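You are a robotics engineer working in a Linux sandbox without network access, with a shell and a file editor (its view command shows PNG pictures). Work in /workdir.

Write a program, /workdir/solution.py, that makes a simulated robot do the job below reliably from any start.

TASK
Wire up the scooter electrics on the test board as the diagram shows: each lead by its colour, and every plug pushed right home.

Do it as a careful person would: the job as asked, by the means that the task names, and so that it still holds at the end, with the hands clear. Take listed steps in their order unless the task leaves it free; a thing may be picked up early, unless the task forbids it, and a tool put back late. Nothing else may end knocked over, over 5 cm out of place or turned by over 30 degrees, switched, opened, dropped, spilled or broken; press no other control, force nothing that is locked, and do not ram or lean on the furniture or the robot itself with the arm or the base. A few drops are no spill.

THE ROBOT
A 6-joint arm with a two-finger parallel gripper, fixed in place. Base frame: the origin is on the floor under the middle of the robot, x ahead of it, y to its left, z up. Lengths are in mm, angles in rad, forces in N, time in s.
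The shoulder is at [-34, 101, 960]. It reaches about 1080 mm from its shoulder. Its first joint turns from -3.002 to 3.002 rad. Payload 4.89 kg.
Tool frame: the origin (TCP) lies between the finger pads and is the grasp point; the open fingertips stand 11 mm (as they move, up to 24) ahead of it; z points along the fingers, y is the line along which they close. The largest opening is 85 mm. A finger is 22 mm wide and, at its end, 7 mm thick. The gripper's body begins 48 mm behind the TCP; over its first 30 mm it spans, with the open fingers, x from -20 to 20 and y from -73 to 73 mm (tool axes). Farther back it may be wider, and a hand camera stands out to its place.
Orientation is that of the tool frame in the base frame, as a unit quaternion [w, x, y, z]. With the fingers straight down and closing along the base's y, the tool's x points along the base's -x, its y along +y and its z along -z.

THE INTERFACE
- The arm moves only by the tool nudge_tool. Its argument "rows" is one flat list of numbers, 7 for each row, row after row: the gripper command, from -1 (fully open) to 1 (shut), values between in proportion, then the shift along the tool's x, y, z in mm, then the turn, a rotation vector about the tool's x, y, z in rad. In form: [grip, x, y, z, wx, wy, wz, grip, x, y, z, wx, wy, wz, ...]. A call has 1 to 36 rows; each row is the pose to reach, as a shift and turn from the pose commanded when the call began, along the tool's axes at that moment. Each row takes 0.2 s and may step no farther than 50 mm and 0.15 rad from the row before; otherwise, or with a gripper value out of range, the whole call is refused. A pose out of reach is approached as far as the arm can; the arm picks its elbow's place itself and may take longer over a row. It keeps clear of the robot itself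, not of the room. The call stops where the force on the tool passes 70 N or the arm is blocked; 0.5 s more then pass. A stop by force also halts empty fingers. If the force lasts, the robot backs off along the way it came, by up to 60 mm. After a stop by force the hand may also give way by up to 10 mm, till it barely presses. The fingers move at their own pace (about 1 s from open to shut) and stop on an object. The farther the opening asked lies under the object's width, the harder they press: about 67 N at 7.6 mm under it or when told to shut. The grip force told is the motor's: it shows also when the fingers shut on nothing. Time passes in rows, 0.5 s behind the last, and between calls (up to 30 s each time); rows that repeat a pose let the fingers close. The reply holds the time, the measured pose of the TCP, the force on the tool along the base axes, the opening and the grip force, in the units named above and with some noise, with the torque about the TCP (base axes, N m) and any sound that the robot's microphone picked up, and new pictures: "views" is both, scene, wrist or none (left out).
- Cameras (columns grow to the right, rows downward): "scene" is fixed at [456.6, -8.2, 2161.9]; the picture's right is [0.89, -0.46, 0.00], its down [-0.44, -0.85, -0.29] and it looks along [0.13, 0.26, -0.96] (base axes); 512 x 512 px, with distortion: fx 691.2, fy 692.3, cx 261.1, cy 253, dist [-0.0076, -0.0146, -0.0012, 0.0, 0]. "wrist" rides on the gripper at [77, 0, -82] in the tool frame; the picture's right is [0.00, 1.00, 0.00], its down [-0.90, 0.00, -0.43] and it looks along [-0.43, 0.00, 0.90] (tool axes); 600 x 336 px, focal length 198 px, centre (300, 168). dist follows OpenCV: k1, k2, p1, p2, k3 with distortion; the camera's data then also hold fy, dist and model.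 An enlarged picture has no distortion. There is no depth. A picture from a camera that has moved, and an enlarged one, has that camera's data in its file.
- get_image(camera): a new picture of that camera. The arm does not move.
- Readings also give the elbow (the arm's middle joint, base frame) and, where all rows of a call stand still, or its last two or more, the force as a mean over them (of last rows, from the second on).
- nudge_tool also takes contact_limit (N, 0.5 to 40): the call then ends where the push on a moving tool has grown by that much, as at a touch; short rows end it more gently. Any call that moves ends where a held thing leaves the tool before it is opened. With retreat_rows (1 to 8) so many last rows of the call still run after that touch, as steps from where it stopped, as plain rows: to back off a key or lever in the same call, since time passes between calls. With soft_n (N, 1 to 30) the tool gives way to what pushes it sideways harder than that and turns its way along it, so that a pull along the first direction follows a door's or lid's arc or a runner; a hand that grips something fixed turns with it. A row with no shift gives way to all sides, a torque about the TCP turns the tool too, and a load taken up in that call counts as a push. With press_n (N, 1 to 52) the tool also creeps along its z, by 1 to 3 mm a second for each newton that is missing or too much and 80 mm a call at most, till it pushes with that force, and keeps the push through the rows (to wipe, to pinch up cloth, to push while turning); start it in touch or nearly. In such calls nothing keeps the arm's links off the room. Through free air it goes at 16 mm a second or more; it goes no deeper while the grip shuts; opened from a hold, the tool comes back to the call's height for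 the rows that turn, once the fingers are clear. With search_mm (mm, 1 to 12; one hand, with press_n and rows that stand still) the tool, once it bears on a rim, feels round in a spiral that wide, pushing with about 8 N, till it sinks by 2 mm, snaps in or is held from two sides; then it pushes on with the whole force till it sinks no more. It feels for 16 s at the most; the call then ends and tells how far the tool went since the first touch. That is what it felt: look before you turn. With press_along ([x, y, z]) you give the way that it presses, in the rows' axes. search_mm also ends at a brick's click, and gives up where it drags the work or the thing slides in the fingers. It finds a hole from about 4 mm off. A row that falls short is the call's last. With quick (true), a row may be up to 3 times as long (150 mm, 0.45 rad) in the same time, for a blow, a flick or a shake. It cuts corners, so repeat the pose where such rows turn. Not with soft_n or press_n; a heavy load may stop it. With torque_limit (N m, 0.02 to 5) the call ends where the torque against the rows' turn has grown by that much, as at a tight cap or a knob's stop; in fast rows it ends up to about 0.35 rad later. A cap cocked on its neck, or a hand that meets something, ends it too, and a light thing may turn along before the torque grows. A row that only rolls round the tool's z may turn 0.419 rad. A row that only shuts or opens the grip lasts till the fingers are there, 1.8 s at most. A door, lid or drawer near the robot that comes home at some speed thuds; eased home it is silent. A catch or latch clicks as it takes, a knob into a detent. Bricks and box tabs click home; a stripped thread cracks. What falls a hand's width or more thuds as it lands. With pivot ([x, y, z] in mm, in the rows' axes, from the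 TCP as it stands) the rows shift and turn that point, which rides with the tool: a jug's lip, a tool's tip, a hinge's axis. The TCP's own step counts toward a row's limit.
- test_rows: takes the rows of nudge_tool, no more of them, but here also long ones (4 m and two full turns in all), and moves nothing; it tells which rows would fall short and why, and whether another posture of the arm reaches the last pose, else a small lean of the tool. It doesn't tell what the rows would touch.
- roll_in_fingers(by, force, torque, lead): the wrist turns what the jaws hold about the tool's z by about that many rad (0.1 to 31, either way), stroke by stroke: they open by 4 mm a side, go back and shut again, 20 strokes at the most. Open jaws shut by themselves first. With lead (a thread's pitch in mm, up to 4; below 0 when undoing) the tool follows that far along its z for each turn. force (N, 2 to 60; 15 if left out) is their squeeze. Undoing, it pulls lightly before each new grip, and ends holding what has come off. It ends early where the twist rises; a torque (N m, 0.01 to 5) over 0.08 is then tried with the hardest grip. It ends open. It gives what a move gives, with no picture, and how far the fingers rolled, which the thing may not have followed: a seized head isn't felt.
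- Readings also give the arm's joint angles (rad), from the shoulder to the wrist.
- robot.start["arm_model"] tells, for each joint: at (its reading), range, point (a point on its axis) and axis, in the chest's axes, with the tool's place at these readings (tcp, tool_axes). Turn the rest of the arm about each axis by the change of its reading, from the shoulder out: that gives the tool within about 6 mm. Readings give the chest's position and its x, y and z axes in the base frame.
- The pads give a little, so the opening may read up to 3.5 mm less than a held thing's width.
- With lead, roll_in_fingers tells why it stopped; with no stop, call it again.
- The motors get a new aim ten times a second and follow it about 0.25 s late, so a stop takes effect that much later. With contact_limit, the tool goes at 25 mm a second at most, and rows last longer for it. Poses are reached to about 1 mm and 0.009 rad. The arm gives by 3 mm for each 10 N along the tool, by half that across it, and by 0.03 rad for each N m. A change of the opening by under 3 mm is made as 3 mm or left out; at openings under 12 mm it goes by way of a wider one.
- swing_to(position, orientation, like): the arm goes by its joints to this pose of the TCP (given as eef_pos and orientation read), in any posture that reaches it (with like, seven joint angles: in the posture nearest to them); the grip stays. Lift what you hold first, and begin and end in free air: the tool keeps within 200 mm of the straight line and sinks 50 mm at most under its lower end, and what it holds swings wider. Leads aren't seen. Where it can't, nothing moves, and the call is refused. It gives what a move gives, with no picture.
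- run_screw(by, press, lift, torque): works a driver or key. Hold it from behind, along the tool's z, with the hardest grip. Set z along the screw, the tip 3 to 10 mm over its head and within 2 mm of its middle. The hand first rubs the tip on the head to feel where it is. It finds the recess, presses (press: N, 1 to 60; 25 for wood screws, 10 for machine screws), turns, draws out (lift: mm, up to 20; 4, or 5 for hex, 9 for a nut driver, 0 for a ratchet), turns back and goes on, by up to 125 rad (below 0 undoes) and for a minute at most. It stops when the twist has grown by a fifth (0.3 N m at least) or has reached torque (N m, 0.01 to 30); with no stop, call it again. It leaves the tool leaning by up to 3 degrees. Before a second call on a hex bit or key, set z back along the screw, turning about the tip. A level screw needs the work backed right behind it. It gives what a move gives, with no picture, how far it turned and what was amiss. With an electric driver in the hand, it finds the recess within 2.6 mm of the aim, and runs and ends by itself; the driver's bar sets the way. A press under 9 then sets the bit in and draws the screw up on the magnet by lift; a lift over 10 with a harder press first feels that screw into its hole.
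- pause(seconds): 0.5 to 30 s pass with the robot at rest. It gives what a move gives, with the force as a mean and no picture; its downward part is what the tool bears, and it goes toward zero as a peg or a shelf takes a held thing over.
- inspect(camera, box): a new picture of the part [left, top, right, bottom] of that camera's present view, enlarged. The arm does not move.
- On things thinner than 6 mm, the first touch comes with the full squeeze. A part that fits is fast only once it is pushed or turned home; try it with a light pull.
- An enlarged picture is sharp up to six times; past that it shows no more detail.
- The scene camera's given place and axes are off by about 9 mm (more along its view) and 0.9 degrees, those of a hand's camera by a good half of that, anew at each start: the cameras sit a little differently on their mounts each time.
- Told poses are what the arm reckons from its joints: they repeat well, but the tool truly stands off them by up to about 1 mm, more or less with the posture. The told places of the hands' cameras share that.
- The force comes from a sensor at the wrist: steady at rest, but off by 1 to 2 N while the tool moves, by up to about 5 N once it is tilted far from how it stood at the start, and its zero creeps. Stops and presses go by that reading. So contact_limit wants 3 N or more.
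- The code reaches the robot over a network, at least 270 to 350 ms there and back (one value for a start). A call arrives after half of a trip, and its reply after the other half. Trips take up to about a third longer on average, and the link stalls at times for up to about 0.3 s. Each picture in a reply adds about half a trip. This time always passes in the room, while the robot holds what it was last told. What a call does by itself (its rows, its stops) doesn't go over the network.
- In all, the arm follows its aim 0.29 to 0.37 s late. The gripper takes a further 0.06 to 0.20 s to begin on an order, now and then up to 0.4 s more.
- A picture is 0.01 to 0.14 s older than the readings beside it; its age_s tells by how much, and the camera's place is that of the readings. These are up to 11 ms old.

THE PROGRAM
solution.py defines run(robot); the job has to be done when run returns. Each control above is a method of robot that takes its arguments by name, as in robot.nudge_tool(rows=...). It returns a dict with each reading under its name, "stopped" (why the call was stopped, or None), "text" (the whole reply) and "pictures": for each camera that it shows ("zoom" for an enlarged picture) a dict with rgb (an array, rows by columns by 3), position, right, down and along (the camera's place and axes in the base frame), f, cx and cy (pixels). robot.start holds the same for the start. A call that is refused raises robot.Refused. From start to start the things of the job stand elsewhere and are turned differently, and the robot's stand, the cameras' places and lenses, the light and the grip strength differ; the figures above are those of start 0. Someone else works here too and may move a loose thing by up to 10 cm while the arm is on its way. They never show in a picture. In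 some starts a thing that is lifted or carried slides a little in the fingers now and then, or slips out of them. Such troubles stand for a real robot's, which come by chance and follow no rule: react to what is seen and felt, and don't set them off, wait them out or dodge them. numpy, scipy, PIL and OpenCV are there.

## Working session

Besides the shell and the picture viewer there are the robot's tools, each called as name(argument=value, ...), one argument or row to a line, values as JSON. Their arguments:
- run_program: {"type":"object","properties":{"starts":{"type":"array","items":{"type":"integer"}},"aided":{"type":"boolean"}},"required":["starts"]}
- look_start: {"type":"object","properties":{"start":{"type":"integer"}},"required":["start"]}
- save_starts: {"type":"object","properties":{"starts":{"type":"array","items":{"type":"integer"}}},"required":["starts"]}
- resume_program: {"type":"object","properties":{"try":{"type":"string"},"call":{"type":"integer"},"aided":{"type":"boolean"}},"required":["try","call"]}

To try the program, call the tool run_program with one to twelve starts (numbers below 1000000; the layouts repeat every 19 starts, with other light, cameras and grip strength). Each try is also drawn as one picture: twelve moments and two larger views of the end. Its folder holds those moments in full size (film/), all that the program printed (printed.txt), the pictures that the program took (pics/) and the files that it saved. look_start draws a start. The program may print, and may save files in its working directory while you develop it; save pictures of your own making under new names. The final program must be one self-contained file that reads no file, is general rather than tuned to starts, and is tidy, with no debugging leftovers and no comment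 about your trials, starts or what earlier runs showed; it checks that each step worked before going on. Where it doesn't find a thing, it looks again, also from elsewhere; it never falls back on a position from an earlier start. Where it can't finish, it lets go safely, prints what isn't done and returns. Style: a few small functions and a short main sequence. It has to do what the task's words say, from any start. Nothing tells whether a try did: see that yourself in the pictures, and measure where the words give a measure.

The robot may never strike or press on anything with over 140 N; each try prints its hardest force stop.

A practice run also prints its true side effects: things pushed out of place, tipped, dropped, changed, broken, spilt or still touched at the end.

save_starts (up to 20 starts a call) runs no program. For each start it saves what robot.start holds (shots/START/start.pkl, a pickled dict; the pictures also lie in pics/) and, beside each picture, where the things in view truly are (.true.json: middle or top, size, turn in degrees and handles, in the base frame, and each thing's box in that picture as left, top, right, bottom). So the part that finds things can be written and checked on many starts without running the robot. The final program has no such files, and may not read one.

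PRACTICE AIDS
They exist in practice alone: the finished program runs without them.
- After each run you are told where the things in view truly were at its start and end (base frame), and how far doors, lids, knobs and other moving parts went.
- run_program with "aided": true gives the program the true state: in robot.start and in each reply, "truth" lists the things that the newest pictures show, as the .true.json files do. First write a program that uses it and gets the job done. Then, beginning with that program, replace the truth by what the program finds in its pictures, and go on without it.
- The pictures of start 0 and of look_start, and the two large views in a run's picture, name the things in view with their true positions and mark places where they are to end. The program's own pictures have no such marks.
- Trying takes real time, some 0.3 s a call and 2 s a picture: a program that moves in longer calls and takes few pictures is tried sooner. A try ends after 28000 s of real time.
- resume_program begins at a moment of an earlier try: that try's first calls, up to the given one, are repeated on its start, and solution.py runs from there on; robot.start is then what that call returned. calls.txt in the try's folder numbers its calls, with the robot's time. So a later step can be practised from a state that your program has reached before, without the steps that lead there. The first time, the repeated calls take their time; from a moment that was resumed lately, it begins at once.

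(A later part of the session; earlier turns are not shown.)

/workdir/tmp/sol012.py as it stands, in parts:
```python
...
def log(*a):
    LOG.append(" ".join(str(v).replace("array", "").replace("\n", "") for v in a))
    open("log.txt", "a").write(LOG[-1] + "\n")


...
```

run_program(
  starts=[4,5,11,17,18,20,21,23,25,28,32,38],
)

```text
start 4: the program ran to its end; ended at 609 s after 290 calls; force stops 0; side effects: none; picture: runs/015_start4/film.png
truly, at the start (base frame, mm): yellow lead middle [416.0, 409.0, 743.0]; yellow plug middle [430.0, 506.0, 746.0], turned -29.0 degrees; yellow plug middle [492.0, 471.0, 746.0], turned -29.0 degrees; red lead middle [523.0, 375.0, 743.0]; red plug middle [564.0, 465.0, 746.0], turned -46.0 degrees; red plug middle [614.0, 413.0, 746.0], turned -46.0 degrees; white lead middle [611.0, 260.0, 743.0]; white plug middle [659.0, 346.0, 746.0], turned -50.0 degrees; white plug middle [705.0, 291.0, 746.0], turned -50.0 degrees; purple lead middle [715.0, 166.0, 743.0]; purple plug middle [750.0, 258.0, 746.0], turned -42.0 degrees; purple plug middle [803.0, 210.0, 746.0], turned -42.0 degrees; blue lead middle [651.0, 114.0, 742.0]; blue plug middle [724.0, 179.0, 747.0], turned -69.0 degrees; blue plug middle [749.0, 113.0, 746.0], turned -69.0 degrees; green lead middle [874.0, 12.0, 743.0]
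truly, at the end (base frame, mm): yellow lead middle [591.0, 395.0, 767.0]; yellow plug middle [575.0, 518.0, 782.0], turned -45.0 degrees; yellow plug middle [712.0, 380.0, 782.0], turned -45.0 degrees; red lead middle [690.0, 294.0, 764.0]; red plug middle [677.0, 416.0, 782.0], turned -45.0 degrees; red plug middle [811.0, 281.0, 781.0], turned -46.0 degrees; white lead middle [499.0, 474.0, 764.0]; white plug middle [507.0, 585.0, 782.0], turned -46.0 degrees; white plug middle [610.0, 483.0, 782.0], turned -45.0 degrees; purple lead middle [913.0, 66.0, 762.0]; purple plug middle [918.0, 175.0, 782.0], turned -45.0 degrees; purple plug middle [1027.0, 66.0, 782.0], turned -45.0 degrees; blue lead middle [760.0, 224.0, 766.0]; blue plug middle [748.0, 345.0, 782.0], turned -45.0 degrees; blue plug middle [882.0, 211.0, 782.0], turned -45.0 degrees; green lead middle [854.0, 127.0, 765.0]
All six leads are plugged in.

start 5: the program ran to its end; ended at 2244 s after 1085 calls; force stops 0; side effects: none; picture: runs/015_start5/film.png
truly, at the start (base frame, mm): yellow lead middle [289.0, 332.0, 742.0]; yellow plug middle [387.0, 344.0, 746.0], turned -62.0 degrees; red lead middle [471.0, 266.0, 743.0]; red plug middle [488.0, 363.0, 746.0], turned -32.0 degrees; red plug middle [550.0, 326.0, 746.0], turned -32.0 degrees; white lead middle [536.0, 211.0, 743.0]; white plug middle [604.0, 282.0, 746.0], turned -65.0 degrees; white plug middle [634.0, 217.0, 746.0], turned -65.0 degrees; purple lead middle [617.0, 130.0, 743.0]; purple plug middle [686.0, 200.0, 746.0], turned -66.0 degrees; purple plug middle [715.0, 134.0, 746.0], turned -66.0 degrees; blue lead middle [671.0, -5.0, 743.0]; blue plug middle [751.0, 53.0, 746.0], turned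 -75.0 degrees; blue plug middle [769.0, -17.0, 746.0], turned -75.0 degrees; green lead middle [791.0, -133.0, 743.0]; green plug middle [867.0, -70.0, 746.0], turned -72.0 degrees
truly, at the end (base frame, mm): yellow lead middle [555.0, 288.0, 767.0]; yellow plug middle [539.0, 412.0, 782.0], turned -45.0 degrees; yellow plug middle [677.0, 274.0, 782.0], turned -45.0 degrees; red lead middle [655.0, 188.0, 764.0]; red plug middle [642.0, 309.0, 782.0], turned -45.0 degrees; red plug middle [776.0, 175.0, 782.0], turned -45.0 degrees; white lead middle [464.0, 368.0, 765.0]; white plug middle [472.0, 479.0, 782.0], turned -46.0 degrees; white plug middle [575.0, 377.0, 782.0], turned -45.0 degrees; purple lead middle [878.0, -44.0, 763.0]; purple plug middle [882.0, 69.0, 782.0], turned -45.0 degrees; purple plug middle [992.0, -41.0, 781.0], turned -44.0 degrees; blue lead middle [724.0, 116.0, 763.0]; blue plug middle [713.0, 239.0, 782.0], turned -44.0 degrees; blue plug middle [844.0, 101.0, 780.0], turned -39.0 degrees; green lead middle [819.0, 21.0, 765.0]
Not done: blue; ['the fingers shut to 0.0 mm']

start 11: the program ran to its end; ended at 918 s after 439 calls; force stops 0; side effects: none; picture: runs/015_start11/film.png
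truly, at the start (base frame, mm): yellow lead middle [279.0, 485.0, 743.0]; yellow plug middle [330.0, 569.0, 746.0], turned -53.0 degrees; yellow plug middle [374.0, 512.0, 746.0], turned -53.0 degrees; red lead middle [411.0, 242.0, 743.0]; red plug middle [395.0, 340.0, 746.0], turned -12.0 degrees; red plug middle [465.0, 324.0, 746.0], turned -12.0 degrees; white lead middle [518.0, 181.0, 743.0]; white plug middle [506.0, 279.0, 746.0], turned -14.0 degrees; white plug middle [576.0, 261.0, 746.0], turned -14.0 degrees; purple lead middle [626.0, 129.0, 743.0]; purple plug middle [648.0, 225.0, 746.0], turned -34.0 degrees; purple plug middle [707.0, 185.0, 746.0], turned -34.0 degrees; blue lead middle [710.0, 29.0, 743.0]; blue plug middle [740.0, 123.0, 746.0], turned -39.0 degrees; blue plug middle [796.0, 77.0, 746.0], turned -39.0 degrees; green lead middle [817.0, -62.0, 743.0]
truly, at the end (base frame, mm): yellow lead middle [485.0, 359.0, 766.0]; yellow plug middle [469.0, 483.0, 782.0], turned -45.0 degrees; yellow plug middle [606.0, 345.0, 782.0], turned -45.0 degrees; red lead middle [584.0, 258.0, 764.0]; red plug middle [571.0, 380.0, 782.0], turned -45.0 degrees; red plug middle [705.0, 246.0, 782.0], turned -45.0 degrees; white lead middle [395.0, 439.0, 761.0]; white plug middle [401.0, 550.0, 782.0], turned -45.0 degrees; white plug middle [504.0, 447.0, 782.0], turned -45.0 degrees; purple lead middle [811.0, 23.0, 771.0]; purple plug middle [812.0, 140.0, 782.0], turned -45.0 degrees; purple plug middle [921.0, 30.0, 781.0], turned 137.0 degrees; blue lead middle [654.0, 188.0, 766.0]; blue plug middle [642.0, 309.0, 782.0], turned -44.0 degrees; blue plug middle [776.0, 175.0, 782.0], turned -45.0 degrees; green lead middle [747.0, 91.0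, 764.0]
All six leads are plugged in.

start 17: the program ran to its end; ended at 649 s after 297 calls; force stops 0; side effects: none; picture: runs/015_start17/film.png
truly, at the start (base frame, mm): yellow lead middle [349.0, 476.0, 743.0]; yellow plug middle [352.0, 574.0, 746.0], turned -24.0 degrees; yellow plug middle [418.0, 545.0, 746.0], turned -24.0 degrees; red lead middle [442.0, 342.0, 743.0]; red plug middle [468.0, 438.0, 746.0], turned -37.0 degrees; red plug middle [525.0, 395.0, 746.0], turned -37.0 degrees; white lead middle [523.0, 299.0, 743.0]; white plug middle [579.0, 380.0, 746.0], turned -56.0 degrees; white plug middle [619.0, 320.0, 746.0], turned -56.0 degrees; purple lead middle [658.0, 233.0, 743.0]; purple plug middle [712.0, 315.0, 746.0], turned -55.0 degrees; purple plug middle [754.0, 256.0, 746.0], turned -55.0 degrees; blue lead middle [778.0, 96.0, 743.0]; blue plug middle [818.0, 185.0, 746.0], turned -45.0 degrees; blue plug middle [869.0, 134.0, 746.0], turned -45.0 degrees; green lead middle [823.0, -51.0, 743.0]
truly, at the end (base frame, mm): yellow lead middle [555.0, 430.0, 766.0]; yellow plug middle [539.0, 553.0, 782.0], turned -45.0 degrees; yellow plug middle [677.0, 416.0, 782.0], turned -45.0 degrees; red lead middle [655.0, 329.0, 765.0]; red plug middle [642.0, 451.0, 782.0], turned -45.0 degrees; red plug middle [776.0, 317.0, 782.0], turned -45.0 degrees; white lead middle [463.0, 509.0, 765.0]; white plug middle [472.0, 621.0, 782.0], turned -45.0 degrees; white plug middle [574.0, 518.0, 782.0], turned -45.0 degrees; purple lead middle [878.0, 97.0, 768.0]; purple plug middle [882.0, 210.0, 783.0], turned -44.0 degrees; purple plug middle [992.0, 101.0, 782.0], turned -45.0 degrees; blue lead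 middle [725.0, 258.0, 767.0]; blue plug middle [713.0, 380.0, 782.0], turned -44.0 degrees; blue plug middle [847.0, 246.0, 782.0], turned -45.0 degrees; green lead middle [818.0, 162.0, 767.0]
All six leads are plugged in.

start 18: the program ran to its end; ended at 626 s after 294 calls; force stops 0; side effects: none; picture: runs/015_start18/film.png
truly, at the start (base frame, mm): yellow lead middle [323.0, 419.0, 741.0]; yellow plug middle [348.0, 515.0, 746.0], turned -36.0 degrees; yellow plug middle [406.0, 472.0, 746.0], turned -36.0 degrees; red lead middle [448.0, 415.0, 743.0]; red plug middle [512.0, 491.0, 746.0], turned -62.0 degrees; red plug middle [546.0, 427.0, 746.0], turned -62.0 degrees; white lead middle [608.0, 300.0, 743.0]; white plug middle [630.0, 397.0, 746.0], turned -34.0 degrees; white plug middle [689.0, 356.0, 746.0], turned -34.0 degrees; purple lead middle [663.0, 209.0, 743.0]; purple plug middle [723.0, 286.0, 746.0], turned -59.0 degrees; purple plug middle [760.0, 225.0, 746.0], turned -59.0 degrees; blue lead middle [721.0, 54.0, 743.0]; blue plug middle [740.0, 151.0, 746.0], turned -32.0 degrees; blue plug middle [801.0, 112.0, 746.0], turned -32.0 degrees; green lead middle [841.0, -11.0, 743.0]
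truly, at the end (base frame, mm): yellow lead middle [555.0, 430.0, 766.0]; yellow plug middle [539.0, 554.0, 782.0], turned -45.0 degrees; yellow plug middle [677.0, 416.0, 782.0], turned -46.0 degrees; red lead middle [655.0, 329.0, 764.0]; red plug middle [642.0, 451.0, 782.0], turned -45.0 degrees; red plug middle [776.0, 317.0, 782.0], turned -45.0 degrees; white lead middle [464.0, 509.0, 764.0]; white plug middle [472.0, 621.0, 782.0], turned -45.0 degrees; white plug middle [574.0, 518.0, 782.0], turned -45.0 degrees; purple lead middle [878.0, 97.0, 767.0]; purple plug middle [882.0, 210.0, 782.0], turned -45.0 degrees; purple plug middle [992.0, 101.0, 782.0], turned -45.0 degrees; blue lead middle [725.0, 259.0, 766.0]; blue plug middle [713.0, 380.0, 782.0], turned -45.0 degrees; blue plug middle [847.0, 246.0, 782.0], turned -45.0 degrees; green lead middle [819.0, 162.0, 766.0]
All six leads are plugged in.

start 20: the program ran to its end; ended at 629 s after 293 calls; force stops 0; side effects: none; picture: runs/015_start20/film.png
truly, at the start (base frame, mm): yellow lead middle [347.0, 301.0, 743.0]; yellow plug middle [406.0, 380.0, 746.0], turned -58.0 degrees; yellow plug middle [444.0, 319.0, 746.0], turned -58.0 degrees; red lead middle [513.0, 255.0, 743.0]; red plug middle [533.0, 352.0, 746.0], turned -33.0 degrees; red plug middle [593.0, 313.0, 746.0], turned -33.0 degrees; white lead middle [571.0, 175.0, 743.0]; white plug middle [631.0, 253.0, 746.0], turned -59.0 degrees; white plug middle [669.0, 192.0, 746.0], turned -59.0 degrees; purple lead middle [686.0, 51.0, 743.0]; purple plug middle [708.0, 146.0, 746.0], turned -35.0 degrees; purple plug middle [768.0, 105.0, 746.0], turned -35.0 degrees; blue lead middle [782.0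, -51.0, 743.0]; blue plug middle [808.0, 44.0, 746.0], turned -36.0 degrees; blue plug middle [866.0, 1.0, 746.0], turned -36.0 degrees; green lead middle [866.0, -129.0, 743.0]
truly, at the end (base frame, mm): yellow lead middle [555.0, 289.0, 766.0]; yellow plug middle [539.0, 412.0, 782.0], turned -45.0 degrees; yellow plug middle [677.0, 274.0, 782.0], turned -45.0 degrees; red lead middle [655.0, 187.0, 764.0]; red plug middle [642.0, 309.0, 782.0], turned -45.0 degrees; red plug middle [776.0, 175.0, 782.0], turned -45.0 degrees; white lead middle [464.0, 368.0, 765.0]; white plug middle [472.0, 479.0, 782.0], turned -45.0 degrees; white plug middle [574.0, 377.0, 782.0], turned -45.0 degrees; purple lead middle [878.0, -45.0, 768.0]; purple plug middle [882.0, 69.0, 782.0], turned -45.0 degrees; purple plug middle [992.0, -41.0, 782.0], turned -45.0 degrees; blue lead middle [725.0, 117.0, 766.0]; blue plug middle [713.0, 239.0, 782.0], turned -44.0 degrees; blue plug middle [847.0, 105.0, 782.0], turned -45.0 degrees; green lead middle [818.0, 20.0, 767.0]
All six leads are plugged in.

start 21: the program ran to its end; ended at 635 s after 296 calls; force stops 0; side effects: none; picture: runs/015_start21/film.png
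truly, at the start (base frame, mm): yellow lead middle [446.0, 381.0, 743.0]; yellow plug middle [422.0, 477.0, 746.0], turned -8.0 degrees; yellow plug middle [494.0, 467.0, 746.0], turned -8.0 degrees; red lead middle [540.0, 371.0, 743.0]; red plug middle [577.0, 463.0, 746.0], turned -43.0 degrees; red plug middle [629.0, 414.0, 746.0], turned -43.0 degrees; white lead middle [623.0, 234.0, 743.0]; white plug middle [651.0, 329.0, 746.0], turned -38.0 degrees; white plug middle [708.0, 285.0, 746.0], turned -38.0 degrees; purple lead middle [703.0, 142.0, 743.0]; purple plug middle [746.0, 231.0, 746.0], turned -47.0 degrees; purple plug middle [795.0, 178.0, 746.0], turned -47.0 degrees; blue lead middle [796.0, 68.0, 743.0]; blue plug middle [827.0, 161.0, 746.0], turned -39.0 degrees; blue plug middle [883.0, 116.0, 746.0], turned -39.0 degrees; green lead middle [910.0, -40.0, 743.0]
truly, at the end (base frame, mm): yellow lead middle [590.0, 395.0, 766.0]; yellow plug middle [575.0, 518.0, 782.0], turned -45.0 degrees; yellow plug middle [712.0, 380.0, 782.0], turned -46.0 degrees; red lead middle [690.0, 294.0, 763.0]; red plug middle [677.0, 416.0, 781.0], turned -45.0 degrees; red plug middle [811.0, 282.0, 782.0], turned -46.0 degrees; white lead middle [499.0, 474.0, 764.0]; white plug middle [507.0, 585.0, 782.0], turned -46.0 degrees; white plug middle [610.0, 483.0, 782.0], turned -45.0 degrees; purple lead middle [913.0, 62.0, 765.0]; purple plug middle [918.0, 175.0, 782.0], turned -45.0 degrees; purple plug middle [1027.0, 66.0, 782.0], turned -44.0 degrees; blue lead middle [760.0, 223.0, 766.0]; blue plug middle [748.0, 345.0, 782.0], turned -44.0 degrees; blue plug middle [882.0, 211.0, 782.0], turned -45.0 degrees; green lead middle [854.0, 127.0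, 766.0]
All six leads are plugged in.

start 23: the program ran to its end; ended at 641 s after 292 calls; force stops 0; side effects: none; picture: runs/015_start23/film.png
truly, at the start (base frame, mm): yellow lead middle [416.0, 409.0, 743.0]; yellow plug middle [430.0, 506.0, 746.0], turned -29.0 degrees; yellow plug middle [492.0, 471.0, 746.0], turned -29.0 degrees; red lead middle [523.0, 375.0, 743.0]; red plug middle [564.0, 465.0, 746.0], turned -46.0 degrees; red plug middle [614.0, 413.0, 746.0], turned -46.0 degrees; white lead middle [611.0, 260.0, 743.0]; white plug middle [659.0, 346.0, 746.0], turned -50.0 degrees; white plug middle [705.0, 291.0, 746.0], turned -50.0 degrees; purple lead middle [715.0, 166.0, 743.0]; purple plug middle [750.0, 258.0, 746.0], turned -42.0 degrees; purple plug middle [803.0, 210.0, 746.0], turned -42.0 degrees; blue lead middle [651.0, 114.0, 742.0]; blue plug middle [724.0, 179.0, 747.0], turned -69.0 degrees; blue plug middle [749.0, 112.0, 746.0], turned -69.0 degrees; green lead middle [874.0, 12.0, 743.0]
truly, at the end (base frame, mm): yellow lead middle [591.0, 395.0, 766.0]; yellow plug middle [575.0, 518.0, 782.0], turned -45.0 degrees; yellow plug middle [712.0, 380.0, 782.0], turned -45.0 degrees; red lead middle [690.0, 294.0, 763.0]; red plug middle [677.0, 415.0, 782.0], turned -45.0 degrees; red plug middle [811.0, 281.0, 782.0], turned -46.0 degrees; white lead middle [499.0, 474.0, 764.0]; white plug middle [507.0, 585.0, 782.0], turned -45.0 degrees; white plug middle [610.0, 483.0, 782.0], turned -45.0 degrees; purple lead middle [913.0, 61.0, 768.0]; purple plug middle [918.0, 175.0, 782.0], turned -45.0 degrees; purple plug middle [1027.0, 65.0, 782.0], turned -44.0 degrees; blue lead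 middle [760.0, 223.0, 766.0]; blue plug middle [748.0, 345.0, 782.0], turned -44.0 degrees; blue plug middle [882.0, 211.0, 782.0], turned -45.0 degrees; green lead middle [854.0, 126.0, 766.0]
All six leads are plugged in.

start 25: the program ran to its end; ended at 592 s after 287 calls; force stops 0; side effects: none; picture: runs/015_start25/film.png
truly, at the start (base frame, mm): yellow lead middle [285.0, 536.0, 743.0]; yellow plug middle [332.0, 623.0, 746.0], turned -50.0 degrees; yellow plug middle [378.0, 568.0, 746.0], turned -50.0 degrees; red lead middle [364.0, 319.0, 742.0]; red plug middle [416.0, 403.0, 746.0], turned -54.0 degrees; red plug middle [459.0, 345.0, 746.0], turned -54.0 degrees; white lead middle [473.0, 368.0, 743.0]; white plug middle [522.0, 453.0, 746.0], turned -51.0 degrees; white plug middle [567.0, 397.0, 746.0], turned -51.0 degrees; purple lead middle [543.0, 214.0, 743.0]; purple plug middle [559.0, 311.0, 746.0], turned -31.0 degrees; purple plug middle [621.0, 274.0, 746.0], turned -31.0 degrees; blue lead middle [514.0, 158.0, 743.0]; blue plug middle [556.0, 248.0, 747.0], turned -45.0 degrees; blue plug middle [605.0, 195.0, 746.0], turned -46.0 degrees; green lead middle [688.0, 142.0, 743.0]
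truly, at the end (base frame, mm): yellow lead middle [449.0, 465.0, 766.0]; yellow plug middle [433.0, 589.0, 782.0], turned -45.0 degrees; yellow plug middle [571.0, 451.0, 782.0], turned -46.0 degrees; red lead middle [549.0, 364.0, 764.0]; red plug middle [536.0, 486.0, 782.0], turned -45.0 degrees; red plug middle [670.0, 352.0, 782.0], turned -45.0 degrees; white lead middle [358.0, 544.0, 764.0]; white plug middle [366.0, 656.0, 782.0], turned -45.0 degrees; white plug middle [468.0, 554.0, 782.0], turned -45.0 degrees; purple lead middle [772.0, 132.0, 766.0]; purple plug middle [776.0, 246.0, 782.0], turned -45.0 degrees; purple plug middle [886.0, 136.0, 782.0], turned -45.0 degrees; blue lead middle [619.0, 294.0, 765.0]; blue plug middle [607.0, 415.0, 782.0], turned -44.0 degrees; blue plug middle [741.0, 281.0, 782.0], turned -45.0 degrees; green lead middle [713.0, 197.0, 766.0]
All six leads are plugged in.

start 28: the program ran to its end; ended at 2283 s after 1208 calls; force stops 0; side effects: none; picture: runs/015_start28/film.png
truly, at the start (base frame, mm): yellow lead middle [359.0, 606.0, 743.0]; yellow plug middle [399.0, 696.0, 746.0], turned -45.0 degrees; yellow plug middle [450.0, 645.0, 746.0], turned -45.0 degrees; red lead middle [510.0, 311.0, 741.0]; red plug middle [510.0, 410.0, 746.0], turned -22.0 degrees; red plug middle [577.0, 384.0, 747.0], turned -22.0 degrees; white lead middle [593.0, 367.0, 743.0]; white plug middle [604.0, 465.0, 746.0], turned -28.0 degrees; white plug middle [668.0, 431.0, 746.0], turned -28.0 degrees; purple lead middle [671.0, 306.0, 743.0]; purple plug middle [734.0, 382.0, 746.0], turned -61.0 degrees; purple plug middle [769.0, 319.0, 746.0], turned -61.0 degrees; blue lead middle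 [762.0, 169.0, 743.0]; blue plug middle [804.0, 255.0, 746.0], turned -44.0 degrees; blue plug middle [856.0, 204.0, 746.0], turned -44.0 degrees; green lead middle [741.0, 76.0, 741.0]
truly, at the end (base frame, mm): yellow lead middle [555.0, 501.0, 766.0]; yellow plug middle [539.0, 624.0, 782.0], turned -45.0 degrees; yellow plug middle [677.0, 487.0, 782.0], turned -45.0 degrees; red lead middle [655.0, 400.0, 762.0]; red plug middle [641.0, 521.0, 781.0], turned -45.0 degrees; red plug middle [776.0, 388.0, 782.0], turned -46.0 degrees; white lead middle [464.0, 580.0, 765.0]; white plug middle [472.0, 691.0, 782.0], turned -45.0 degrees; white plug middle [574.0, 589.0, 782.0], turned -45.0 degrees; purple lead middle [879.0, 167.0, 762.0]; purple plug middle [881.0, 281.0, 781.0], turned -46.0 degrees; purple plug middle [992.0, 172.0, 782.0], turned -45.0 degrees; blue lead middle [724.0, 331.0, 763.0]; blue plug middle [713.0, 451.0, 782.0], turned -43.0 degrees; blue plug middle [846.0, 317.0, 781.0], turned -46.0 degrees; green lead middle [818.0, 228.0, 763.0]
Not done: green; ['the fingers shut to 0.0 mm']

start 32: the program ran to its end; ended at 693 s after 325 calls; force stops 0; side effects: none; picture: runs/015_start32/film.png
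truly, at the start (base frame, mm): yellow lead middle [328.0, 513.0, 743.0]; yellow plug middle [369.0, 603.0, 746.0], turned -46.0 degrees; yellow plug middle [418.0, 550.0, 747.0], turned -45.0 degrees; red lead middle [418.0, 527.0, 743.0]; red plug middle [499.0, 583.0, 746.0], turned -77.0 degrees; red plug middle [516.0, 513.0, 746.0], turned -77.0 degrees; white lead middle [544.0, 363.0, 743.0]; white plug middle [575.0, 457.0, 746.0], turned -39.0 degrees; white plug middle [630.0, 411.0, 746.0], turned -39.0 degrees; purple lead middle [660.0, 314.0, 743.0]; purple plug middle [730.0, 383.0, 746.0], turned -67.0 degrees; purple plug middle [758.0, 317.0, 746.0], turned -67.0 degrees; blue lead middle [714.0, 119.0, 742.0]; blue plug middle [687.0, 213.0, 747.0], turned 2.0 degrees; blue plug middle [721.0, 206.0, 747.0], turned 17.0 degrees; green lead middle [801.0, 96.0, 743.0]
truly, at the end (base frame, mm): yellow lead middle [555.0, 501.0, 765.0]; yellow plug middle [539.0, 624.0, 782.0], turned -45.0 degrees; yellow plug middle [677.0, 487.0, 782.0], turned -46.0 degrees; red lead middle [654.0, 401.0, 761.0]; red plug middle [642.0, 522.0, 782.0], turned -45.0 degrees; red plug middle [776.0, 388.0, 782.0], turned -46.0 degrees; white lead middle [464.0, 580.0, 764.0]; white plug middle [472.0, 691.0, 782.0], turned -45.0 degrees; white plug middle [574.0, 589.0, 782.0], turned -45.0 degrees; purple lead middle [878.0, 167.0, 766.0]; purple plug middle [882.0, 281.0, 782.0], turned -45.0 degrees; purple plug middle [992.0, 172.0, 782.0], turned -44.0 degrees; blue lead middle [725.0, 329.0, 765.0]; blue plug middle [713.0, 451.0, 782.0], turned -44.0 degrees; blue plug middle [846.0, 316.0, 782.0], turned -45.0 degrees; green lead middle [818.0, 233.0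, 766.0]
All six leads are plugged in.

start 38: the program ran to its end; ended at 687 s after 308 calls; force stops 0; side effects: none; picture: runs/015_start38/film.png
truly, at the start (base frame, mm): yellow lead middle [344.0, 398.0, 741.0]; yellow plug middle [383.0, 488.0, 746.0], turned -44.0 degrees; yellow plug middle [434.0, 438.0, 746.0], turned -44.0 degrees; red lead middle [425.0, 446.0, 743.0]; red plug middle [462.0, 541.0, 746.0], turned -62.0 degrees; red plug middle [495.0, 478.0, 746.0], turned -62.0 degrees; white lead middle [492.0, 375.0, 743.0]; white plug middle [566.0, 440.0, 746.0], turned -70.0 degrees; white plug middle [591.0, 373.0, 746.0], turned -70.0 degrees; purple lead middle [630.0, 226.0, 744.0]; purple plug middle [661.0, 320.0, 746.0], turned -40.0 degrees; purple plug middle [717.0, 274.0, 747.0], turned -40.0 degrees; blue lead middle [682.0, 181.0, 743.0]; blue plug middle [754.0, 249.0, 746.0], turned -67.0 degrees; blue plug middle [781.0, 182.0, 746.0], turned -68.0 degrees; green lead middle [853.0, -8.0, 743.0]
truly, at the end (base frame, mm): yellow lead middle [520.0, 466.0, 766.0]; yellow plug middle [504.0, 589.0, 782.0], turned -45.0 degrees; yellow plug middle [642.0, 451.0, 782.0], turned -46.0 degrees; red lead middle [627.0, 363.0, 760.0]; red plug middle [606.0, 486.0, 782.0], turned -45.0 degrees; red plug middle [741.0, 352.0, 782.0], turned -46.0 degrees; white lead middle [429.0, 544.0, 765.0]; white plug middle [437.0, 656.0, 782.0], turned -44.0 degrees; white plug middle [539.0, 554.0, 782.0], turned -45.0 degrees; purple lead middle [843.0, 133.0, 766.0]; purple plug middle [847.0, 246.0, 782.0], turned -45.0 degrees; purple plug middle [957.0, 136.0, 782.0], turned -45.0 degrees; blue lead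 middle [690.0, 294.0, 766.0]; blue plug middle [677.0, 416.0, 782.0], turned -44.0 degrees; blue plug middle [811.0, 281.0, 782.0], turned -45.0 degrees; green lead middle [783.0, 198.0, 766.0]
All six leads are plugged in.
```

```bash
cd /workdir; cat > dev/tr.sh <<'E'
#!/bin/sh
# trouble log: run colour nlines
awk -v c="$2" '/^[a-z]/{on=($1==c)} on' $1/log.txt | grep -v 'force on the tool changed\|crowding .0. 0. 0..' | sed 's/  */ /g; s/\[ /[/g; s/ \]/]/g; s/\.\([] ,]\)/\1/g; s/ lean 0.2$//' | cut -c1-110 | awk '/^[a-z]/{printf "\n"} {printf "%s |", $0}' | cut -c1-${4:-700} | head -${3:-6}; echo
E
chmod +x dev/tr.sh; dev/tr.sh runs/015_start5 blue 5; dev/tr.sh runs/015_start28 green 6
```

```text
blue [5, 8] [([500, -115, -30]), ([562, -152, -30])] t 125.9 | plug [498.7 -118.2 6.3 -30.5 -3.5] 1.0 | down [-0.3 -0 0.2] | in hand [1 -1.1 0.3] [-0.3 -6.6] 0.79 | at [-0.2 -6.2 -0.6] [2 -6 1] 12.8 | push 28 -0.3 snap  |
blue [8] [([538, -151, -80])] t 167.9 | plug [538.3 -152.1 6.2 -83.1 -3.9] 1.0 | down [0.3 0.3 -0.2] | in hand [0.4 -0.4 0.1] [-0.6 -8.8] 0.79 | at [-0.3 -6.2 -2.2] [-1 -6 -4] 12.8 | push 28 3.7  | push 40 0.5  | push 52 -1.8  | socket 8 [-0.1 -2.6 -0.1] [-0.4 2.7] 1.0 | down [0.1 -0.1 -1.1] | FAILED the fingers shut to 0.0 mm |
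blue [8] [] t 240.3 | socket 8 [0.4 -2.6 -0.1] [1 2.7] 1.0 | down [-0.3 -0.1 -0.3] | FAILED the fingers shut to 0.0 mm |
blue [8] [] t 276.0 | socket 8 [0.6 -3 -0.1] [1.6 2.9] 1.0 | down [0.3 -0 -0.2] | FAILED the fingers shut to 0.0 mm |


green [7, 10] [([626, -158, -20]), ([692, -184, -20])] t 275.5 | plug [624.5 -160.6 6.7 -20.9 -4] 1.0 | down [0 -0.1 0.2] | in hand [0.8 1 0.2] [-0.1 -9] 0.71 | at [0.4 -6.6 -1.9] [1 -8 -3] 12.7 | push 28 4.3  | push 40 3.0  | push 52 -0.4  | socket 7 [-0.1 -4.3 -0.1] [0.1 3.1] 0.85 | down [0.9 0.2 0.4] | FAILED the fingers shut to 0.0 mm |
green [7, 10] [([676, -176, -90])] t 347.2 | socket 7 [0.5 -4.8 -0.1] [1.6 4.1] 0.74 | down [0.3 -0.1 -0.5] | FAILED the fingers shut to 0.0 mm |
green [7, 10] [([676, -178, -90])] t 376.4 | socket 7 [0.3 -4.7 -0.1] [1.7 5.4] 0.79 | down [0.8 0.4 -0.1] | FAILED the fingers shut to 0.0 mm |
green [7, 10] [([676, -176, -90])] t 408.5 | socket 7 [0.5 -4.8 -0.1] [1.8 5.1] 0.76 | down [0.3 0.2 0.1] | FAILED the fingers shut to 0.0 mm |
green [7, 10] [([676, -176, -90])] t 439.7 | socket 7 [0.4 -5.3 -0.1] [2.2 4.3] 0.82 | down [-0.1 0.4 -0.1] | FAILED the fingers shut to 0.0 mm |
```

```bash
cd /workdir; ls; wc -l src/*.py; cat src/a_base.py
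```

```text
build.sh
dev
pics
runs
shots
solution.py
src
src_v1
src_v2
start0
tmp
  246 src/a_base.py
  156 src/b_board.py
  105 src/c_plug.py
  477 src/d_work.py
  984 total
"""Wires the scooter test board as its diagram shows.

Lengths are in mm, angles in rad, forces in N. A place at the board is given as
(along, depth, height): along the row of sockets from the first one, in from the
units' faces (negative in front of them), and up from the table.
"""
from collections import namedtuple
from contextlib import contextmanager
from itertools import combinations

import cv2
import numpy as np
from scipy import ndimage
from scipy.optimize import least_squares
from scipy.spatial.transform import Rotation

UP = np.array([0.0, 0.0, 1.0])
HUES = {"red": 3, "yellow": 54, "green": 135, "blue": 218, "purple": 275}
COLOURS = [*HUES, "white"]

# The test board.
SOCKETS = np.array([0, 95, 145, 240, 290, 340, 430, 480, 530, 580, 660, 735.0])
SOCKET_HEIGHT, SOCKET_RADIUS = 42.0, 3.25
STATOR, SWITCH, KNOB_DEPTH, KNOB_HEIGHT = 290.0, 660.0, 30.0, 90.0  # windings and button
BENCH_HEIGHT = 740.0  # only for the first rough look; the survey measures it
BENCH_FRONT, DIAGRAM_DEPTH = -260.0, 260.0

# A plug, measured from its middle: the grip's radius, its face and the pin's tip.
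PLUG_RADIUS, PLUG_FACE, PLUG_TIP = 6.5, 14.0, 24.0
PIN_STARTED, PLUG_PLAY = 8.7, 1.5  # short of home by less, its pin is in the hole; by less still, it is home
CORD_RADIUS, CORD_LENGTH = 1.75, 295.0

# The arm and the hand.
ARM_SPAN, ARM_FOLDED, WRIST_OUT, WRIST_ASIDE, WRIST_BACK = 803.0, 300.0, 100.0, 133.0, 242.0
FINGER_LENGTH, FINGER_HALF_WIDTH = 23.7, 11.0
CAMERA, CAMERA_SLANT = np.array([77.0, 0.0, -82.0]), 0.445
HAND_CORNERS = np.array([(x, side * y, z) for side in (-1, 1) for x, y, z in (
    (-11, 20, 24), (11, 20, 24), (-11, 30, 0), (11, 30, 0), (-20, 68, -45), (20, 68, -45), (100, 48, -60))])
LEAN, WRIST_RANGE, GIVE = 0.2, 2.75, 0.3  # GIVE is in mm for each N
OPEN, AJAR, NARROW, SHUT = 85.0, 25.0, 17.0, 0.0

Pose = namedtuple("Pose", "position heading lean")
Plug = namedtuple("Plug", "centre axis")


class Failed(Exception):
    """A step did not work."""


# ---------------------------------------------------------------- geometry

def unit(v):
    return v / np.linalg.norm(v, axis=-1, keepdims=True)


def wrap(angle):
    return (angle + np.pi) % (2 * np.pi) - np.pi


def direction(heading, tilt=0.0):
    return np.array([np.cos(heading) * np.cos(tilt), np.sin(heading) * np.cos(tilt), np.sin(tilt)])


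def heading_of(v):
    return np.arctan2(v[1], v[0])


def tool_axes(heading, lean):
    """Fingers down and leaning towards the heading, the camera behind them."""
    x, z = -direction(heading, lean), direction(heading, lean - np.pi / 2)
    return np.column_stack([x, np.cross(z, x), z])


class Frame:
    """An upright frame whose second axis points along a heading."""

    def __init__(self, origin, heading):
        self.origin, self.heading = np.asarray(origin, float), heading
        self.axes = np.array([direction(heading - np.pi / 2), direction(heading), UP])

    def at(self, along, depth, height=0.0):
        return self.origin + np.stack(np.broadcast_arrays(along, depth, height), -1) @ self.axes

    def local(self, point):
        return (point - self.origin) @ self.axes.T

    def grid(self, half_width, half_depth, step):
        return self.at(*np.meshgrid(np.arange(-half_width, half_width + 1e-6, step),
                                    np.arange(-half_depth, half_depth + 1e-6, step)))


class View:
    """A picture with its camera, corrected by the error of the camera's mount."""

    def __init__(self, picture, mount=np.zeros(6), grey=1.0):
        told = np.column_stack([picture["right"], picture["down"], picture["along"]])
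        self.picture, self.grey = picture, grey
        self.eye = picture["position"] + told @ mount[:3]
        self.axes = told @ Rotation.from_rotvec(mount[3:]).as_matrix()

    def project(self, points):
        picture, q = self.picture, (points - self.eye) @ self.axes
        xy = q[..., :2] / np.maximum(q[..., 2:], 1.0)
        if "dist" in picture:
            r2 = np.minimum((xy ** 2).sum(-1, keepdims=True), 1.0)
            xy = xy * (1 + r2 * (picture["dist"][0] + r2 * picture["dist"][1]))
        return xy * picture["f"] + [picture["cx"] - 0.5, picture["cy"] - 0.5]

    def sample(self, image, points, outside=0.0):
        pixels = self.project(points).astype(np.float32)
        return cv2.remap(image, pixels, None, cv2.INTER_LINEAR, borderValue=(outside,) * 3)

    def rgb(self):
        """The picture in units of the table's grey, with burnt-out parts kept neutral."""
        return np.minimum(self.picture["rgb"] / self.grey, 255 / np.max(self.grey)).astype(np.float32)

    def tint(self, colour):
        """How strongly each pixel shows a colour."""
        hue, saturation, value = cv2.split(cv2.cvtColor(self.rgb(), cv2.COLOR_RGB2HSV))
        if colour == "white":
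            return (self.picture["rgb"] / self.grey).max(2).astype(np.float32) * np.clip(1 - 2 * saturation, 0, 1)
        off = (hue - HUES[colour] + 180) % 360 - 180
        return value * saturation * np.exp(-(off / 16) ** 2)

    def mask(self, colour):
        """1 where a lead of that colour shows against the table, else 0."""
        tint = self.tint(colour)
        if colour != "white":
            return np.clip(tint / 0.2 - 0.6, 0, 1)
        level = np.where(tint < 0.5, 100, np.minimum(100 * tint, 255)).astype(np.uint8)
        table = cv2.medianBlur(level, int(self.picture["f"] / 4) | 1) / np.float32(100)
        return np.clip((tint / table - 1.1) / 0.12, 0, 1)


def find_edges(view, image, points, normals, reach):
    """Where the image falls most steeply along each normal: offsets and heights of the steps."""
    steps = np.linspace(-reach, reach, 41)
    profiles = view.sample(image, points[:, None] + steps[:, None] * normals[:, None])
    pixel = np.linalg.norm(points[0] - view.eye) / view.picture["f"]
    width = max(pixel / (steps[1] - steps[0]), 1.0)
    fall = -ndimage.gaussian_filter1d(profiles, width, axis=1, order=1, mode="nearest")
    return steps[fall.argmax(1)], 2.5 * width * fall.max(1)


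# ---------------------------------------------------------------- the hand

class Hand:
    """The robot's hand with its camera."""

    def __init__(self, robot):
        self.robot, self.gap, self.heard = robot, AJAR, ""
        self.mount, self.grey = np.zeros(6), 1.0
        self.shoulder = np.add(robot.start["chest position"], robot.start["arm_model"]["point"][0])
        self._read(robot.start)

    def _read(self, reply):
        w, x, y, z = reply["orientation"]
        self.reply = reply
        self.heard += "".join(line for line in reply["text"].splitlines() if line.startswith("heard"))
        self.position = np.array(reply["eef_pos"])
        self.axes = Rotation.from_quat([x, y, z, w]).as_matrix()
        self.heading = np.arctan2(-self.axes[0, 1], self.axes[1, 1])
        self.lean = np.arctan2(-self.axes[2, 0], -self.axes[2, 2])

    def _row(self, pose):
        shift = (pose.position - self.position) @ self.axes
        turn = Rotation.from_matrix(self.axes.T @ tool_axes(pose.heading, pose.lean)).as_rotvec()
        return [float(v) for v in (1 - 2 * self.gap / OPEN, *shift, *turn)]

    def _stay(self, count, **options):
        self._read(self.robot.nudge_tool(rows=[1 - 2 * self.gap / OPEN, 0, 0, 0, 0, 0, 0] * count, **options))

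    def shifted(self, shift=0.0):
        return Pose(self.position + shift, self.heading, self.lean)

    def wrist_angle(self, pose):
        """About how far the wrist stands from the middle of its range."""
        return wrap(pose.heading - heading_of(pose.position - self.shoulder) + 0.2)

    def reaches(self, pose):
        """Whether the arm gets there with its elbow still bent."""
        x, y, z = pose.position - WRIST_BACK * tool_axes(pose.heading, pose.lean)[:, 2] - self.shoulder
        return np.hypot(np.sqrt(max(x * x + y * y - WRIST_ASIDE ** 2, 0)) - WRIST_OUT, z) < ARM_SPAN

    def stretched(self, pose):
        """A pose, leaning either way by as little as it takes to be in reach."""
        poses = [pose._replace(lean=pose.lean + more) for more in sorted(np.arange(-14, 15) / 20, key=abs)]
        return next(filter(self.reaches, poses), pose)

    def move(self, *poses, step=45.0, limit=None):
        """Goes straight from pose to pose; False if a touch, a slip or the arm's reach ended the move."""
        path = [self.shifted()]
        for pose in poses:
            last = path[-1]
            turn = wrap(pose.heading - last.heading)
            turn += 2 * np.pi * round((self.wrist_angle(pose) - self.wrist_angle(last) - turn) / (2 * np.pi))
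            shift, tip = pose.position - last.position, pose.lean - last.lean
            count = 1 + int(max(np.linalg.norm(shift) / step, np.hypot(turn, tip) / 0.13))
            path += [Pose(last.position + k * shift, last.heading + k * turn, last.lean + k * tip)
                     for k in np.arange(1, count + 1) / count]
        options = {} if limit is None else {"contact_limit": limit}
        per_call = 36 if np.ptp([pose.heading for pose in path]) < 2.5 else 18
        for first in range(1, len(path), per_call):
            rows = [v for pose in path[first:first + per_call] for v in self._row(pose)]
            self._read(self.robot.nudge_tool(rows=rows, **options))
            if self.reply["stopped"] or "out of reach" in self.reply["text"]:
                log("    stop", (self.reply["stopped"] or [l for l in self.reply["text"].splitlines() if "out of reach" in l][0][44:])[:150])
                return False
        return True

    def grip(self, gap):
        """Drives the fingers to an opening and returns the opening that they reach."""
        self.gap = gap
        self._stay(2)
        return self.reply["finger_gap"]

    def feel_for_hole(self, way):
        self._stay(3, press_n=10, search_mm=4, press_along=[float(v) for v in way @ self.axes])

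    def ease_off(self, way):
        """Takes back a push along a way, so that the hand stays put when it lets go."""
        push = -way @ self.reply["contact_force"]
        if push > 3:
            self.move(self.shifted(-GIVE * push * way), step=3)

    def look(self, point, zoom):
        """An enlarged picture from the hand's camera, with a point as near its middle as may be."""
        start = self.robot.start["pictures"]["wrist"]
        size = np.array(start["rgb"].shape[1::-1], float)
        x, y, z = (point - self.position) @ self.axes - CAMERA
        slant = np.arctan2(-x, z) - CAMERA_SLANT
        middle = size / 2 + start["f"] * np.array([y / np.hypot(x, z) / np.cos(slant), np.tan(slant)])
        corner = np.clip(middle - size / zoom / 2, 0, size - size / zoom)
        box = [int(round(v)) for v in (*corner, *(corner + size / zoom))]
        return View(self.robot.inspect(camera="wrist", box=box)["pictures"]["zoom"], self.mount, self.grey)

    def vantage(self, point, heading, lean, distance, slant):
        """The pose that sees a point from a distance, a slant ahead of the fingers' line.

        It leans more than asked where the arm would not reach."""
        for lean in lean + np.arange(0, 0.6, 0.05):
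            eye = point - distance * direction(heading, lean + slant - np.pi / 2)
            pose = Pose(eye - tool_axes(heading, lean) @ CAMERA, heading, lean)
            if self.reaches(pose):
                break
        return pose
```

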